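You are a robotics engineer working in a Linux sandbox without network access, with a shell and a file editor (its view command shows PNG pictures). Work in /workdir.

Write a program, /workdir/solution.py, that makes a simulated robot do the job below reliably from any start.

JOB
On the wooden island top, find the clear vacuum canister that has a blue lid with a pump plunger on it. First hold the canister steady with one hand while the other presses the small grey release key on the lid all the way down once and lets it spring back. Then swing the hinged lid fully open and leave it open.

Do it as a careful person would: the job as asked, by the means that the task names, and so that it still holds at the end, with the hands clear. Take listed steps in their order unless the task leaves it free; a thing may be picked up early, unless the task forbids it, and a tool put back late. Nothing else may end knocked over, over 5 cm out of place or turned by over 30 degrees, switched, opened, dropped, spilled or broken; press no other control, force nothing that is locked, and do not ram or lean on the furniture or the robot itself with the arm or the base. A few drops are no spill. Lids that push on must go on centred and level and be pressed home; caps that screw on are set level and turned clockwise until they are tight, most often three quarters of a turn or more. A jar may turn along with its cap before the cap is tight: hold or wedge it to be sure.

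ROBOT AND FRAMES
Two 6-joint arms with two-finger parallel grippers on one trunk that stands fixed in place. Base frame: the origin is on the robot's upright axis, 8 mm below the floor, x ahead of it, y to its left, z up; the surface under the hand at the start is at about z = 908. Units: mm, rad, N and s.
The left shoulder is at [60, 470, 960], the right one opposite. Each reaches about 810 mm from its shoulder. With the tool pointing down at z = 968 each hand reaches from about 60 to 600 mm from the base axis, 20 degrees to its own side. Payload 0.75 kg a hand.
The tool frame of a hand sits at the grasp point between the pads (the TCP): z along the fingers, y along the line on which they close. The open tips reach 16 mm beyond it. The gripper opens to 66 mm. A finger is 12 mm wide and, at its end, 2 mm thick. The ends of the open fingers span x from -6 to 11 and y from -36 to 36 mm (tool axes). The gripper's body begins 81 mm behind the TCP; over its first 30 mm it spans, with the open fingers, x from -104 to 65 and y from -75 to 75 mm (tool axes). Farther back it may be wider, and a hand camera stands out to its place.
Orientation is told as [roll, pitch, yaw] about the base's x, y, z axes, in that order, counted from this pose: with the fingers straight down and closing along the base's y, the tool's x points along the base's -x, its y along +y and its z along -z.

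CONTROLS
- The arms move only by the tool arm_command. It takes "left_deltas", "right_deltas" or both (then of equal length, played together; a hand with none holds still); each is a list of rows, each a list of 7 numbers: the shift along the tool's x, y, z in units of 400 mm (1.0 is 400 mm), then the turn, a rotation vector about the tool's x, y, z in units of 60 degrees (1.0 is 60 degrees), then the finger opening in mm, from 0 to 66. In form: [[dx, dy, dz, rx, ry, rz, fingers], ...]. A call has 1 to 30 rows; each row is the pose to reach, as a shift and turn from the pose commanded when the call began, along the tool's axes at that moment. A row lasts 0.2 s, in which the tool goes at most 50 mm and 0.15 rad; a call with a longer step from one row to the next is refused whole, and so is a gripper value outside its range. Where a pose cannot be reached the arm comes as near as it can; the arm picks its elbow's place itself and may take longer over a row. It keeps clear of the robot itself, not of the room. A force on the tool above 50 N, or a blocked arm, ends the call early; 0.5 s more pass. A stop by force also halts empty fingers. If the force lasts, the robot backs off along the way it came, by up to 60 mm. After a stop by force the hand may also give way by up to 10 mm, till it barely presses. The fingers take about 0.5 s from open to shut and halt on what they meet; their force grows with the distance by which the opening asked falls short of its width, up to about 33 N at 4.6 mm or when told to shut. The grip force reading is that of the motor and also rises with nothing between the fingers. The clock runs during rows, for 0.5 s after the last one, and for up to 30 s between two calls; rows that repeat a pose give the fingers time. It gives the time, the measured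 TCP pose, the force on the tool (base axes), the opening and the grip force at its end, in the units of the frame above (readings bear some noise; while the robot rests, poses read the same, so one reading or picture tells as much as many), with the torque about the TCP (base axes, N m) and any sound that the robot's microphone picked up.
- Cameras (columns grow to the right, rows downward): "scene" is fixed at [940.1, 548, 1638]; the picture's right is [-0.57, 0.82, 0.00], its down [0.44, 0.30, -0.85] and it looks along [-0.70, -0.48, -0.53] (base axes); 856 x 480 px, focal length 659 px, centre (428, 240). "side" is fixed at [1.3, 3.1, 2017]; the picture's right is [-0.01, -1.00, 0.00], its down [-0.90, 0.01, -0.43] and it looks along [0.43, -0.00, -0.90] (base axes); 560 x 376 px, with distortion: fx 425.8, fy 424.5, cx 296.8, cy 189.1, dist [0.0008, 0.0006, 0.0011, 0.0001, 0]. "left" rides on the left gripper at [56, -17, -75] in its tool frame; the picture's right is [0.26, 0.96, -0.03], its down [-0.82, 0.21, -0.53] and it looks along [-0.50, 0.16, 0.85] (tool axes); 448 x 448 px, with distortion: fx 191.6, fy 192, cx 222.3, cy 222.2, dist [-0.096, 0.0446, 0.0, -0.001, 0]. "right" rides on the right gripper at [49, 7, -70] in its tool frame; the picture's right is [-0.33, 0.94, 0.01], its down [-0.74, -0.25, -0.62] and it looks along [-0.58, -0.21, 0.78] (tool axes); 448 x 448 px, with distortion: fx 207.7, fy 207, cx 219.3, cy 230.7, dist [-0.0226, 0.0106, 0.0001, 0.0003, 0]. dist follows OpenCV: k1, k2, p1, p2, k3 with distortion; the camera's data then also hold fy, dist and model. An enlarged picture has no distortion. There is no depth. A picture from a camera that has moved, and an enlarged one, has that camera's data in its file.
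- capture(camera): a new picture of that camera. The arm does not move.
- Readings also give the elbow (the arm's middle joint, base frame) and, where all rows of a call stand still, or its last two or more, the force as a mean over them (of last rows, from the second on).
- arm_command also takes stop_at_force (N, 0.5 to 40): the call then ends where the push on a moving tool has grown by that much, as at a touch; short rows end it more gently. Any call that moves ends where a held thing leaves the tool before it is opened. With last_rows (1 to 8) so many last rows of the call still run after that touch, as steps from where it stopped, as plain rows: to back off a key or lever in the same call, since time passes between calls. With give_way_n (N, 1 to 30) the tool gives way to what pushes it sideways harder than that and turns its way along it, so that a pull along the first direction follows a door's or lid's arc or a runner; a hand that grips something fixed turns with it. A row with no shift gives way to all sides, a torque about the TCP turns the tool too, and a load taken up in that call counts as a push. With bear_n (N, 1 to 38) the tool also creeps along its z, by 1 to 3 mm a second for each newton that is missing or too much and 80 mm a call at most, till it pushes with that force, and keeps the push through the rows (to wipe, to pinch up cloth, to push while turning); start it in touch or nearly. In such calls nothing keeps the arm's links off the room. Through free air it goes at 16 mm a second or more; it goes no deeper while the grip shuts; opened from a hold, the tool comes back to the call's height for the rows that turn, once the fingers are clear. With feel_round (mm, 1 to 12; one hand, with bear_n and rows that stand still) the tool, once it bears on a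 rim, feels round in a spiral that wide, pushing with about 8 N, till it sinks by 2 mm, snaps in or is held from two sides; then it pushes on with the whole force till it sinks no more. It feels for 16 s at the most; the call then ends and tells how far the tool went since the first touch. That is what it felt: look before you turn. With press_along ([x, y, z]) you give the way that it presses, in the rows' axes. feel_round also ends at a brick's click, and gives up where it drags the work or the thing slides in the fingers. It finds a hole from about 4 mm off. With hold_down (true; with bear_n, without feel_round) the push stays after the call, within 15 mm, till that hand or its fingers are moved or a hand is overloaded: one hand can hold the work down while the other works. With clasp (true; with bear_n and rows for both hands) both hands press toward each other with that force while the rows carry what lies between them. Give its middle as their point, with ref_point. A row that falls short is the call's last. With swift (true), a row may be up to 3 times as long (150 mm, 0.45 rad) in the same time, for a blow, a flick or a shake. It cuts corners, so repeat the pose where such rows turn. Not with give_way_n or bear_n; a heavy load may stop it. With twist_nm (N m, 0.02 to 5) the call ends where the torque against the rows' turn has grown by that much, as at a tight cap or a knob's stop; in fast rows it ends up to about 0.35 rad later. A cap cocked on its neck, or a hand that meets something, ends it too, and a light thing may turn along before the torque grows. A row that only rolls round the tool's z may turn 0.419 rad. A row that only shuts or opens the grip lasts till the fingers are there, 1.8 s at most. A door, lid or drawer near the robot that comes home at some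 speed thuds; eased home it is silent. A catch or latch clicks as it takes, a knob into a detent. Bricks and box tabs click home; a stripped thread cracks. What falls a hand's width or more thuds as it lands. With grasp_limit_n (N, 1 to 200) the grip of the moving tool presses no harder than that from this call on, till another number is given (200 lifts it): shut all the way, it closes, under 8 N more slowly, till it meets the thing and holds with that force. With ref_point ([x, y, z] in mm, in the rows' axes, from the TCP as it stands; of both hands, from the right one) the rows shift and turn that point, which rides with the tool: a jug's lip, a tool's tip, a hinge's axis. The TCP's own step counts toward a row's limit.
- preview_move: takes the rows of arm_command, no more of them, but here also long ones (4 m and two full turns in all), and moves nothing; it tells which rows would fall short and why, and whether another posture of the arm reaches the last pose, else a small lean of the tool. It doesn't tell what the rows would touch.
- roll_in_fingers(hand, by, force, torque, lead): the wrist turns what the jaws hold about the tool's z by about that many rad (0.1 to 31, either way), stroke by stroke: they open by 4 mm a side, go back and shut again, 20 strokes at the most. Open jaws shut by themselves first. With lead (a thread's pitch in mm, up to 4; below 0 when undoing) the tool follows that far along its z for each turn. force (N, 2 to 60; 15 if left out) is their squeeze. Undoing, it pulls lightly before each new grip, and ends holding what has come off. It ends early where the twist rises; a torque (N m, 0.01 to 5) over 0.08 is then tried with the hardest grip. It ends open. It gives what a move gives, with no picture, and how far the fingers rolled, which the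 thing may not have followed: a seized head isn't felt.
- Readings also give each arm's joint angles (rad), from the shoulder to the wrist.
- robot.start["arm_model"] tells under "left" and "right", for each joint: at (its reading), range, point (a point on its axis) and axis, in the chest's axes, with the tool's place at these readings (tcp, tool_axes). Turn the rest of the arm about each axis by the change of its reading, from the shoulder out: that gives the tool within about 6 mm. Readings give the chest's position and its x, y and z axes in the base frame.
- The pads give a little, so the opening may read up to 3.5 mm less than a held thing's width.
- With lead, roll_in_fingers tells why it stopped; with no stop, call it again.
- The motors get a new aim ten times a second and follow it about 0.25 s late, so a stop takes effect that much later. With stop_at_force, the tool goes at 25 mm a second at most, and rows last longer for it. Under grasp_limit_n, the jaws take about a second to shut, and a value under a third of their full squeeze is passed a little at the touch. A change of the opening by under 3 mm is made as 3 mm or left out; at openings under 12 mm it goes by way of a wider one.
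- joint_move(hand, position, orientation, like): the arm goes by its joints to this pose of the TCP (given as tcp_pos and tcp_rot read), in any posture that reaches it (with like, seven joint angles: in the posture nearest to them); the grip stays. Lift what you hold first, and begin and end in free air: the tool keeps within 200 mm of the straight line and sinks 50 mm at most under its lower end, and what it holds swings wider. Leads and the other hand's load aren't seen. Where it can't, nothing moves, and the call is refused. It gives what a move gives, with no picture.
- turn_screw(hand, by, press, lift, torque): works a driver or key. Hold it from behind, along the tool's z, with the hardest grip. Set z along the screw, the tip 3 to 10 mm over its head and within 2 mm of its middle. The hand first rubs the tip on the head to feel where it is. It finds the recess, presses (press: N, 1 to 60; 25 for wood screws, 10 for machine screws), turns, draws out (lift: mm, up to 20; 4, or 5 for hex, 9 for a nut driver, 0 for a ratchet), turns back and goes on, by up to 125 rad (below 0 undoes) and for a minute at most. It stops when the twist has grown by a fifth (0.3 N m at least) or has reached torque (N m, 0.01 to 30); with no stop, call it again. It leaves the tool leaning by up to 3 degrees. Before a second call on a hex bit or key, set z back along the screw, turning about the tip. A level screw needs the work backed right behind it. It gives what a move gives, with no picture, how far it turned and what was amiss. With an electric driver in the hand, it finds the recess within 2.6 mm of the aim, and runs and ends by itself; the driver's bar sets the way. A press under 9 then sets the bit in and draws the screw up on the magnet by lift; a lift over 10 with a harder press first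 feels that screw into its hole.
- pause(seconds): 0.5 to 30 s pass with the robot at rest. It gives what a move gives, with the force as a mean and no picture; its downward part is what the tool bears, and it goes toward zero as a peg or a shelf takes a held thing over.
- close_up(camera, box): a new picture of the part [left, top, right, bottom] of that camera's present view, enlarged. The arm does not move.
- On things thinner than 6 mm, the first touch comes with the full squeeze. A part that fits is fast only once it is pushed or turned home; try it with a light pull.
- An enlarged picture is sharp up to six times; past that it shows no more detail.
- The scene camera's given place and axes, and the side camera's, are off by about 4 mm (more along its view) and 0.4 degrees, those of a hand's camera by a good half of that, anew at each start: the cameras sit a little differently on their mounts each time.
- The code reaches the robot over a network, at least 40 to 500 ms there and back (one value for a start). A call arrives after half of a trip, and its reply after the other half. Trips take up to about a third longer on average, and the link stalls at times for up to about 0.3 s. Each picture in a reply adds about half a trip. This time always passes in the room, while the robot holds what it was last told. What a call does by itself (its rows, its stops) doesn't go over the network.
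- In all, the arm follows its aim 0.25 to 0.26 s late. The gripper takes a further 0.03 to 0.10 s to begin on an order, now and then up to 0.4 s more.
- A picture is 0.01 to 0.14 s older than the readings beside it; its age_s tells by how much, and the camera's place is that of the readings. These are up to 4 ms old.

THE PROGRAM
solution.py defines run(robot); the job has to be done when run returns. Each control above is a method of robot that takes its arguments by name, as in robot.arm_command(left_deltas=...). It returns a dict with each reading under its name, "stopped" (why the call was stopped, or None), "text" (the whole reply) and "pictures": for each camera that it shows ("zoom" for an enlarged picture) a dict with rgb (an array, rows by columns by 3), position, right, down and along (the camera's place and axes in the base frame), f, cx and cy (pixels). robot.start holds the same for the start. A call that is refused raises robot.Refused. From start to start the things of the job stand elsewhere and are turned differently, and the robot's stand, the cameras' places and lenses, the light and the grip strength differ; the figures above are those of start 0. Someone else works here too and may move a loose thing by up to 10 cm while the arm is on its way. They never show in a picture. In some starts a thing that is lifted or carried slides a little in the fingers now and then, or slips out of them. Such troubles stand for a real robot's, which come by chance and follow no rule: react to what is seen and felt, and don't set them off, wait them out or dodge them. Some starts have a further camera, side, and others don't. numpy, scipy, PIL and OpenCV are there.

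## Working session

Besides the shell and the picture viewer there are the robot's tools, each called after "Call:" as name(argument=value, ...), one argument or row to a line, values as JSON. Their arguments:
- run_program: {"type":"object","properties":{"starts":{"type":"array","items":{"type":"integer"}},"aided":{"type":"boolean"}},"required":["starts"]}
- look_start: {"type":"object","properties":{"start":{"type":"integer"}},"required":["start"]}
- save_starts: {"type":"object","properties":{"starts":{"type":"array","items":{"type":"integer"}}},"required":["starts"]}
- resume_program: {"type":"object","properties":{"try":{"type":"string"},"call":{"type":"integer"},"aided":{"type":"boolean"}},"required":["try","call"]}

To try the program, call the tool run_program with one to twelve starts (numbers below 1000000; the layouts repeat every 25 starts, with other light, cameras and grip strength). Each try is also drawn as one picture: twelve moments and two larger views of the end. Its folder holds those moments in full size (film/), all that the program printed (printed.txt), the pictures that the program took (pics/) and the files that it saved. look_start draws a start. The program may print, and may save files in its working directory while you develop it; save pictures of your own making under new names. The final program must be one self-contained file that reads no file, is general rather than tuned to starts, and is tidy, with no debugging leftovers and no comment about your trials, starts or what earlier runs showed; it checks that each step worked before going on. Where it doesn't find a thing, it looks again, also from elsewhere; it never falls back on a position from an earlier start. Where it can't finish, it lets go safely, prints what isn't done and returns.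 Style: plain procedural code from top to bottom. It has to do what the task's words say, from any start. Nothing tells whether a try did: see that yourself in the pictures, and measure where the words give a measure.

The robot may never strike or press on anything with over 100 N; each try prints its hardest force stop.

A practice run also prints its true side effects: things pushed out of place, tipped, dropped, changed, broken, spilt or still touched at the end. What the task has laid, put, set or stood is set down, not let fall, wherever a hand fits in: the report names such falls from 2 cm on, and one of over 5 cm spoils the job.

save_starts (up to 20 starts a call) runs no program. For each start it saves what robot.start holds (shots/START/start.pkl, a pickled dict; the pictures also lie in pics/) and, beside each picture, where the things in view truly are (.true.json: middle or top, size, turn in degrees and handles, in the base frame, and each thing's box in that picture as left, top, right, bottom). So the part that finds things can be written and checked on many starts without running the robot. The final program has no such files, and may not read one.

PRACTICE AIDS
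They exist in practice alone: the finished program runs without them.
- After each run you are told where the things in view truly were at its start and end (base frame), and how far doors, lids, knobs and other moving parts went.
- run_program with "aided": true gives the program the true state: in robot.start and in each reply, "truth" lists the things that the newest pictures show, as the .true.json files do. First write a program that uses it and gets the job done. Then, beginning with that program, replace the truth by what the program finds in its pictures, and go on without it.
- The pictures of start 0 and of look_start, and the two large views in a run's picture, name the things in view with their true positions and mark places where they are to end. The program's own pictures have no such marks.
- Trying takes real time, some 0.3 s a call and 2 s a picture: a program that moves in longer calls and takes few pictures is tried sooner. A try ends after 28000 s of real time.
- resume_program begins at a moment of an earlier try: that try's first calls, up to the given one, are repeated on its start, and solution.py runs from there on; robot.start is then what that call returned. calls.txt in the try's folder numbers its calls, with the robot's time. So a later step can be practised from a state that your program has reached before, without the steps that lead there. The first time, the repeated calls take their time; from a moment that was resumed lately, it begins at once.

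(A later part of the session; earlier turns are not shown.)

Call:
run_program(
  starts=[16,19,20,22,23,24,26,39,43,46],
  aided=true,
)

```text
start 16: the program ran to its end; ended at 308 s after 282 calls; force stops 0; side effects: none; picture: runs/021_start16/film.png
truly, at the start (base frame, mm): vacuum canister middle [453.0, 112.0, 934.0], turned 158.0 degrees; vacuum release key middle [421.0, 167.0, 989.0], slid to -0.0 (shut 0.0, open 3.0); vacuum canister lid middle [455.0, 117.0, 982.0], turned to -0.0 degrees (shut 0.0, open 100.0); vacuum pump plunger middle [453.0, 112.0, 1081.0], slid to -0.0 (shut 0.0, open 40.0); green shaker lid middle [632.0, -400.0, 1086.0], turned -91.0 degrees; green shaker bottle middle [632.0, -400.0, 977.0], turned -91.0 degrees; kitchen scale tare button middle [581.0, -654.0, 913.0], slid to -0.0 (shut 0.0, open 2.0)
truly, at the end (base frame, mm): vacuum canister middle [452.0, 111.0, 934.0], turned 159.0 degrees; vacuum release key middle [372.0, 41.0, 1084.0], slid to -0.0 (shut 0.0, open 3.0); vacuum canister lid middle [423.0, 35.0, 1052.0], turned to 100.0 degrees (shut 0.0, open 100.0); green shaker lid middle [632.0, -400.0, 1086.0], turned -91.0 degrees; vacuum pump plunger middle [389.0, -56.0, 1028.0], slid to -0.0 (shut 0.0, open 40.0); green shaker bottle middle [632.0, -400.0, 977.0], turned -91.0 degrees; kitchen scale tare button middle [581.0, -654.0, 913.0], slid to -0.0 (shut 0.0, open 2.0)
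truly, parts that move: vacuum release key slides from 0 (shut) to 3 (open) mm: -0 at the start, -0 to 3 on the way, -0 at the end; vacuum canister lid turns from 0 (shut) to 100 (open) degrees: -0 at the start, -0 to 100 on the way, 100 at the end; vacuum pump plunger slides from 0 (shut) to 40 (open) mm: -0 at the start, -0 to -0 on the way, -0 at the end; kitchen scale tare button slides from 0 (shut) to 2 (open) mm: -0 at the start, -0 to -0 on the way, -0 at the end; island left drawer slides from 0 (shut) to 300 (open) mm: 0 at the start, 0 to 0 on the way, 0 at the end
Starting this step again: the canister is nowhere to be seen
Starting this step again: the canister is nowhere to be seen
Starting this step again: the canister is nowhere to be seen
Starting this step again: the canister is nowhere to be seen
Starting this step again: the canister is nowhere to be seen
Starting this step again: the canister is nowhere to be seen
Starting this step again: the canister is nowhere to be seen
Starting this step again: the canister is nowhere to be seen
Starting this step again: the canister is nowhere to be seen
Starting this step again: the canister is nowhere to be seen
Starting this step again: the canister is nowhere to be seen
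Starting this step again: the canister is nowhere to be seen
Not done: the lid was not seen fully open.

start 19: the program ran to its end; ended at 239 s after 161 calls; force stops 0; side effects: none; picture: runs/021_start19/film.png
truly, at the start (base frame, mm): vacuum canister middle [530.0, 14.0, 933.0], turned -138.0 degrees; vacuum release key middle [466.0, 10.0, 988.0], slid to -0.0 (shut 0.0, open 3.0); vacuum canister lid middle [526.0, 18.0, 981.0], turned to -0.0 degrees (shut 0.0, open 100.0); whey protein pouch middle [652.0, 387.0, 996.0], turned -142.0 degrees
truly, at the end (base frame, mm): vacuum canister middle [525.0, 27.0, 933.0], turned -134.0 degrees; vacuum release key middle [559.0, -74.0, 1083.0], slid to -0.0 (shut 0.0, open 3.0); vacuum canister lid middle [585.0, -29.0, 1051.0], turned to 100.0 degrees (shut 0.0, open 100.0); whey protein pouch middle [652.0, 387.0, 996.0], turned -142.0 degrees
truly, parts that move: vacuum release key slides from 0 (shut) to 3 (open) mm: -0 at the start, -0 to 3 on the way, -0 at the end; vacuum canister lid turns from 0 (shut) to 100 (open) degrees: -0 at the start, -0 to 100 on the way, 100 at the end; vacuum pump plunger slides from 0 (shut) to 40 (open) mm: -0 at the start, -0 to -0 on the way, -0 at the end; island left drawer slides from 0 (shut) to 300 (open) mm: 0 at the start, 0 to 0 on the way, 0 at the end
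The catch is stiff, so the lip gets a tap.
Done: the key was pressed and the lid stands open by 99 degrees.

start 20: the program ran to its end; ended at 201 s after 138 calls; force stops 0; side effects: vacuum box was pushed out of place; vacuum box hangs over the edge; picture: runs/021_start20/film.png
truly, at the start (base frame, mm): vacuum canister middle [460.0, -18.0, 939.0], turned -50.0 degrees; vacuum release key middle [461.0, -82.0, 994.0], slid to -0.0 (shut 0.0, open 3.0); vacuum canister lid middle [455.0, -22.0, 987.0], turned to -0.0 degrees (shut 0.0, open 100.0); green shaker lid middle [704.0, -455.0, 1091.0], turned -83.0 degrees; green shaker bottle middle [704.0, -455.0, 982.0], turned -83.0 degrees
truly, at the end (base frame, mm): vacuum canister middle [359.0, -72.0, 939.0], turned -65.0 degrees; vacuum release key middle [466.0, -77.0, 1089.0], slid to -0.0 (shut 0.0, open 3.0); vacuum canister lid middle [433.0, -37.0, 1057.0], turned to 100.0 degrees (shut 0.0, open 100.0); green shaker lid middle [704.0, -455.0, 1091.0], turned -83.0 degrees; green shaker bottle middle [704.0, -455.0, 982.0], turned -83.0 degrees
truly, parts that move: vacuum release key slides from 0 (shut) to 3 (open) mm: -0 at the start, -0 to 3 on the way, -0 at the end; vacuum canister lid turns from 0 (shut) to 100 (open) degrees: -0 at the start, -0 to 100 on the way, 100 at the end; vacuum pump plunger slides from 0 (shut) to 40 (open) mm: -0 at the start, -0 to -0 on the way, -0 at the end; island left drawer slides from 0 (shut) to 300 (open) mm: 0 at the start, 0 to 0 on the way, 0 at the end
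The catch is stiff, so the lip gets a tap.
Done: the key was pressed and the lid stands open by 100 degrees.

start 22: the program ran to its end; ended at 167 s after 133 calls; force stops 0; side effects: none; picture: runs/021_start22/film.png
truly, at the start (base frame, mm): vacuum canister middle [500.0, -73.0, 930.0], turned -139.0 degrees; vacuum release key middle [436.0, -75.0, 985.0], slid to -0.0 (shut 0.0, open 3.0); vacuum canister lid middle [496.0, -68.0, 978.0], turned to -0.0 degrees (shut 0.0, open 100.0); green shaker lid middle [671.0, -430.0, 1081.0], turned -89.0 degrees; green shaker bottle middle [671.0, -430.0, 972.0], turned -89.0 degrees
truly, at the end (base frame, mm): vacuum canister middle [499.0, -75.0, 930.0], turned -139.0 degrees; vacuum release key middle [524.0, -179.0, 1080.0], slid to -0.0 (shut 0.0, open 3.0); vacuum canister lid middle [553.0, -137.0, 1048.0], turned to 100.0 degrees (shut 0.0, open 100.0); green shaker lid middle [671.0, -430.0, 1081.0], turned -89.0 degrees; green shaker bottle middle [671.0, -430.0, 972.0], turned -89.0 degrees; vacuum pump plunger middle [616.0, -209.0, 1024.0], slid to -0.0 (shut 0.0, open 40.0)
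truly, parts that move: vacuum release key slides from 0 (shut) to 3 (open) mm: -0 at the start, -0 to 3 on the way, -0 at the end; vacuum canister lid turns from 0 (shut) to 100 (open) degrees: -0 at the start, -0 to 100 on the way, 100 at the end; vacuum pump plunger slides from 0 (shut) to 40 (open) mm: -0 at the start, -0 to -0 on the way, -0 at the end; island left drawer slides from 0 (shut) to 300 (open) mm: 0 at the start, 0 to 0 on the way, 0 at the end
The catch is stiff, so the lip gets a tap.
Done: the key was pressed and the lid stands open by 100 degrees.

start 23: the program ran to its end; ended at 122 s after 104 calls; force stops 0; side effects: none; picture: runs/021_start23/film.png
truly, at the start (base frame, mm): vacuum canister middle [523.0, 35.0, 950.0], turned -159.0 degrees; vacuum release key middle [462.0, 54.0, 1005.0], slid to -0.0 (shut 0.0, open 3.0); vacuum canister lid middle [521.0, 41.0, 998.0], turned to -0.0 degrees (shut 0.0, open 100.0); green shaker lid middle [682.0, -401.0, 1101.0], turned -86.0 degrees; green shaker bottle middle [682.0, -401.0, 992.0], turned -86.0 degrees
truly, at the end (base frame, mm): vacuum canister middle [530.0, 25.0, 950.0], turned -159.0 degrees; vacuum release key middle [516.0, -81.0, 1100.0], slid to -0.0 (shut 0.0, open 3.0); vacuum canister lid middle [558.0, -52.0, 1067.0], turned to 100.0 degrees (shut 0.0, open 100.0); green shaker lid middle [682.0, -401.0, 1101.0], turned -86.0 degrees; green shaker bottle middle [682.0, -401.0, 992.0], turned -86.0 degrees
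truly, parts that move: vacuum release key slides from 0 (shut) to 3 (open) mm: -0 at the start, -0 to 3 on the way, -0 at the end; vacuum canister lid turns from 0 (shut) to 100 (open) degrees: -0 at the start, -0 to 100 on the way, 100 at the end; vacuum pump plunger slides from 0 (shut) to 40 (open) mm: -0 at the start, -0 to -0 on the way, -0 at the end; island left drawer slides from 0 (shut) to 300 (open) mm: 0 at the start, 0 to 0 on the way, 0 at the end
Done: the key was pressed and the lid stands open by 98 degrees.

start 24: the program ran to its end; ended at 243 s after 213 calls; force stops 0; side effects: vacuum box was pushed out of place; picture: runs/021_start24/film.png
truly, at the start (base frame, mm): vacuum canister middle [485.0, -60.0, 932.0], turned 179.0 degrees; vacuum release key middle [435.0, -19.0, 987.0], slid to -0.0 (shut 0.0, open 3.0); vacuum canister lid middle [485.0, -54.0, 980.0], turned to -0.0 degrees (shut 0.0, open 100.0); green shaker lid middle [718.0, -415.0, 1083.0], turned -86.0 degrees
truly, at the end (base frame, mm): vacuum canister middle [490.0, 64.0, 932.0], turned 147.0 degrees; vacuum release key middle [397.0, 12.0, 1082.0], slid to -0.0 (shut 0.0, open 3.0); vacuum canister lid middle [445.0, -5.0, 1049.0], turned to 100.0 degrees (shut 0.0, open 100.0); vacuum pump plunger middle [393.0, -86.0, 1026.0], slid to -0.0 (shut 0.0, open 40.0); green shaker lid middle [718.0, -415.0, 1083.0], turned -86.0 degrees
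truly, parts that move: vacuum release key slides from 0 (shut) to 3 (open) mm: -0 at the start, -0 to 3 on the way, -0 at the end; vacuum canister lid turns from 0 (shut) to 100 (open) degrees: -0 at the start, -0 to 100 on the way, 100 at the end; vacuum pump plunger slides from 0 (shut) to 40 (open) mm: -0 at the start, -0 to -0 on the way, -0 at the end; island left drawer slides from 0 (shut) to 300 (open) mm: 0 at the start, 0 to 0 on the way, 0 at the end
The catch is stiff, so the lip gets a tap.
Done: the key was pressed and the lid stands open by 100 degrees.

start 26: the program ran to its end; ended at 449 s after 427 calls; force stops 0; side effects: vacuum box was pushed out of place; vacuum box lid was not taken as far as it goes; picture: runs/021_start26/film.png
truly, at the start (base frame, mm): vacuum canister middle [442.0, -52.0, 943.0], turned -169.0 degrees; vacuum release key middle [385.0, -23.0, 998.0], slid to -0.0 (shut 0.0, open 3.0); vacuum canister lid middle [441.0, -46.0, 991.0], turned to -0.0 degrees (shut 0.0, open 100.0); kitchen scale tare button middle [519.0, -520.0, 922.0], slid to -0.0 (shut 0.0, open 2.0); green shaker lid middle [588.0, -286.0, 1095.0], turned -120.0 degrees; green shaker bottle middle [588.0, -286.0, 986.0], turned -120.0 degrees; kitchen scale middle [611.0, -475.0, 912.0], turned -96.0 degrees; island right drawer middle [434.0, -471.0, 760.0], slid to 0.0 (shut 0.0, open 300.0); orange half middle [526.0, -752.0, 921.0], turned -96.0 degrees; juice glass middle [643.0, -644.0, 946.0], turned -96.0 degrees; vacuum pump plunger middle [442.0, -52.0, 1090.0], slid to -0.0 (shut 0.0, open 40.0)
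truly, at the end (base frame, mm): vacuum canister middle [441.0, 170.0, 943.0], turned 146.0 degrees; vacuum release key middle [422.0, 231.0, 998.0], slid to -0.0 (shut 0.0, open 3.0); vacuum canister lid middle [445.0, 175.0, 991.0], turned to -0.0 degrees (shut 0.0, open 100.0); kitchen scale tare button middle [519.0, -520.0, 922.0], slid to -0.0 (shut 0.0, open 2.0); vacuum pump plunger middle [441.0, 170.0, 1090.0], slid to -0.0 (shut 0.0, open 40.0); green shaker lid middle [588.0, -286.0, 1095.0], turned -120.0 degrees; green shaker bottle middle [588.0, -286.0, 986.0], turned -120.0 degrees; kitchen scale middle [611.0, -475.0, 912.0], turned -96.0 degrees; island right drawer middle [434.0, -471.0, 760.0], slid to 0.0 (shut 0.0, open 300.0); orange half middle [526.0, -752.0, 921.0], turned -96.0 degrees; juice glass middle [643.0, -644.0, 946.0], turned -96.0 degrees
truly, parts that move: vacuum release key slides from 0 (shut) to 3 (open) mm: -0 at the start, -0 to 3 on the way, -0 at the end; vacuum canister lid turns from 0 (shut) to 100 (open) degrees: -0 at the start, -0 to -0 on the way, -0 at the end; kitchen scale tare button slides from 0 (shut) to 2 (open) mm: -0 at the start, -0 to -0 on the way, -0 at the end; island right drawer slides from 0 (shut) to 300 (open) mm: 0 at the start, 0 to 0 on the way, 0 at the end; vacuum pump plunger slides from 0 (shut) to 40 (open) mm: -0 at the start, -0 to -0 on the way, -0 at the end; island left drawer slides from 0 (shut) to 300 (open) mm: 0 at the start, 0 to 0 on the way, 0 at the end
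The catch is stiff, so the lip gets a tap.
The catch is stiff, so the lip gets a tap.
The catch is stiff, so the lip gets a tap.
Not done: the lid was not seen fully open.

start 39: the program ran to its end; ended at 123 s after 102 calls; force stops 0; side effects: none; picture: runs/021_start39/film.png
truly, at the start (base frame, mm): vacuum canister middle [396.0, 74.0, 949.0], turned 46.0 degrees; vacuum release key middle [459.0, 82.0, 1004.0], slid to -0.0 (shut 0.0, open 3.0); vacuum canister lid middle [400.0, 69.0, 997.0], turned to -0.0 degrees (shut 0.0, open 100.0); green shaker lid middle [592.0, -493.0, 1101.0], turned -94.0 degrees; green shaker bottle middle [592.0, -493.0, 992.0], turned -94.0 degrees; powder scoop middle [600.0, -355.0, 917.0], turned -88.0 degrees; vacuum pump plunger middle [396.0, 74.0, 1097.0], slid to -0.0 (shut 0.0, open 40.0); protein tub lid middle [721.0, -517.0, 1025.0], turned -94.0 degrees
truly, at the end (base frame, mm): vacuum canister middle [393.0, 75.0, 949.0], turned 44.0 degrees; vacuum release key middle [363.0, 177.0, 1099.0], slid to -0.0 (shut 0.0, open 3.0); vacuum canister lid middle [336.0, 133.0, 1067.0], turned to 100.0 degrees (shut 0.0, open 100.0); vacuum pump plunger middle [269.0, 202.0, 1044.0], slid to -0.0 (shut 0.0, open 40.0); green shaker lid middle [592.0, -493.0, 1101.0], turned -94.0 degrees; green shaker bottle middle [592.0, -493.0, 992.0], turned -94.0 degrees; powder scoop middle [600.0, -355.0, 917.0], turned -88.0 degrees; protein tub lid middle [721.0, -517.0, 1025.0], turned -94.0 degrees
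truly, parts that move: vacuum release key slides from 0 (shut) to 3 (open) mm: -0 at the start, -0 to 3 on the way, -0 at the end; vacuum canister lid turns from 0 (shut) to 100 (open) degrees: -0 at the start, -0 to 100 on the way, 100 at the end; vacuum pump plunger slides from 0 (shut) to 40 (open) mm: -0 at the start, -0 to -0 on the way, -0 at the end; island left drawer slides from 0 (shut) to 300 (open) mm: 0 at the start, 0 to 0 on the way, 0 at the end
Done: the key was pressed and the lid stands open by 100 degrees.

start 43: the program ran to its end; ended at 261 s after 185 calls; force stops 0; side effects: none; picture: runs/021_start43/film.png
truly, at the start (base frame, mm): vacuum canister middle [529.0, 207.0, 935.0], turned 13.0 degrees; vacuum release key middle [586.0, 179.0, 990.0], slid to -0.0 (shut 0.0, open 3.0); vacuum canister lid middle [530.0, 201.0, 983.0], turned to -0.0 degrees (shut 0.0, open 100.0); vacuum pump plunger middle [529.0, 207.0, 1082.0], slid to -0.0 (shut 0.0, open 40.0)
truly, at the end (base frame, mm): vacuum canister middle [499.0, 182.0, 935.0], turned 2.0 degrees; vacuum release key middle [546.0, 278.0, 1085.0], slid to -0.0 (shut 0.0, open 3.0); vacuum canister lid middle [497.0, 264.0, 1053.0], turned to 100.0 degrees (shut 0.0, open 100.0); vacuum pump plunger middle [494.0, 360.0, 1030.0], slid to -0.0 (shut 0.0, open 40.0)
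truly, parts that move: vacuum release key slides from 0 (shut) to 3 (open) mm: -0 at the start, -0 to 3 on the way, -0 at the end; vacuum canister lid turns from 0 (shut) to 100 (open) degrees: -0 at the start, -0 to 100 on the way, 100 at the end; vacuum pump plunger slides from 0 (shut) to 40 (open) mm: -0 at the start, -0 to 8.2 on the way, -0 at the end; island left drawer slides from 0 (shut) to 300 (open) mm: 0 at the start, 0 to 0 on the way, 0 at the end
The catch is stiff, so the lip gets a tap.
Done: the key was pressed and the lid stands open by 99 degrees.

start 46: the program ran to its end; ended at 142 s after 128 calls; force stops 0; side effects: none; picture: runs/021_start46/film.png
truly, at the start (base frame, mm): vacuum canister middle [451.0, -51.0, 947.0], turned 21.0 degrees; vacuum release key middle [512.0, -70.0, 1002.0], slid to -0.0 (shut 0.0, open 3.0); vacuum canister lid middle [453.0, -57.0, 995.0], turned to -0.0 degrees (shut 0.0, open 100.0); green shaker lid middle [659.0, -653.0, 1099.0], turned -87.0 degrees; powder scoop middle [650.0, -514.0, 915.0], turned -82.0 degrees; green shaker bottle middle [659.0, -653.0, 990.0], turned -87.0 degrees
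truly, at the end (base frame, mm): vacuum canister middle [454.0, -53.0, 947.0], turned 19.0 degrees; vacuum release key middle [470.0, 53.0, 1097.0], slid to -0.0 (shut 0.0, open 3.0); vacuum canister lid middle [427.0, 25.0, 1065.0], turned to 100.0 degrees (shut 0.0, open 100.0); vacuum pump plunger middle [395.0, 116.0, 1042.0], slid to -0.0 (shut 0.0, open 40.0); green shaker lid middle [659.0, -653.0, 1099.0], turned -87.0 degrees; powder scoop middle [650.0, -514.0, 915.0], turned -82.0 degrees; green shaker bottle middle [659.0, -653.0, 990.0], turned -87.0 degrees
truly, parts that move: vacuum release key slides from 0 (shut) to 3 (open) mm: -0 at the start, -0 to 3 on the way, -0 at the end; vacuum canister lid turns from 0 (shut) to 100 (open) degrees: -0 at the start, -0 to 100 on the way, 100 at the end; vacuum pump plunger slides from 0 (shut) to 40 (open) mm: -0 at the start, -0 to -0 on the way, -0 at the end; island left drawer slides from 0 (shut) to 300 (open) mm: 0 at the start, 0 to 0 on the way, 0 at the end
The catch is stiff, so the lip gets a tap.
Done: the key was pressed and the lid stands open by 100 degrees.
```

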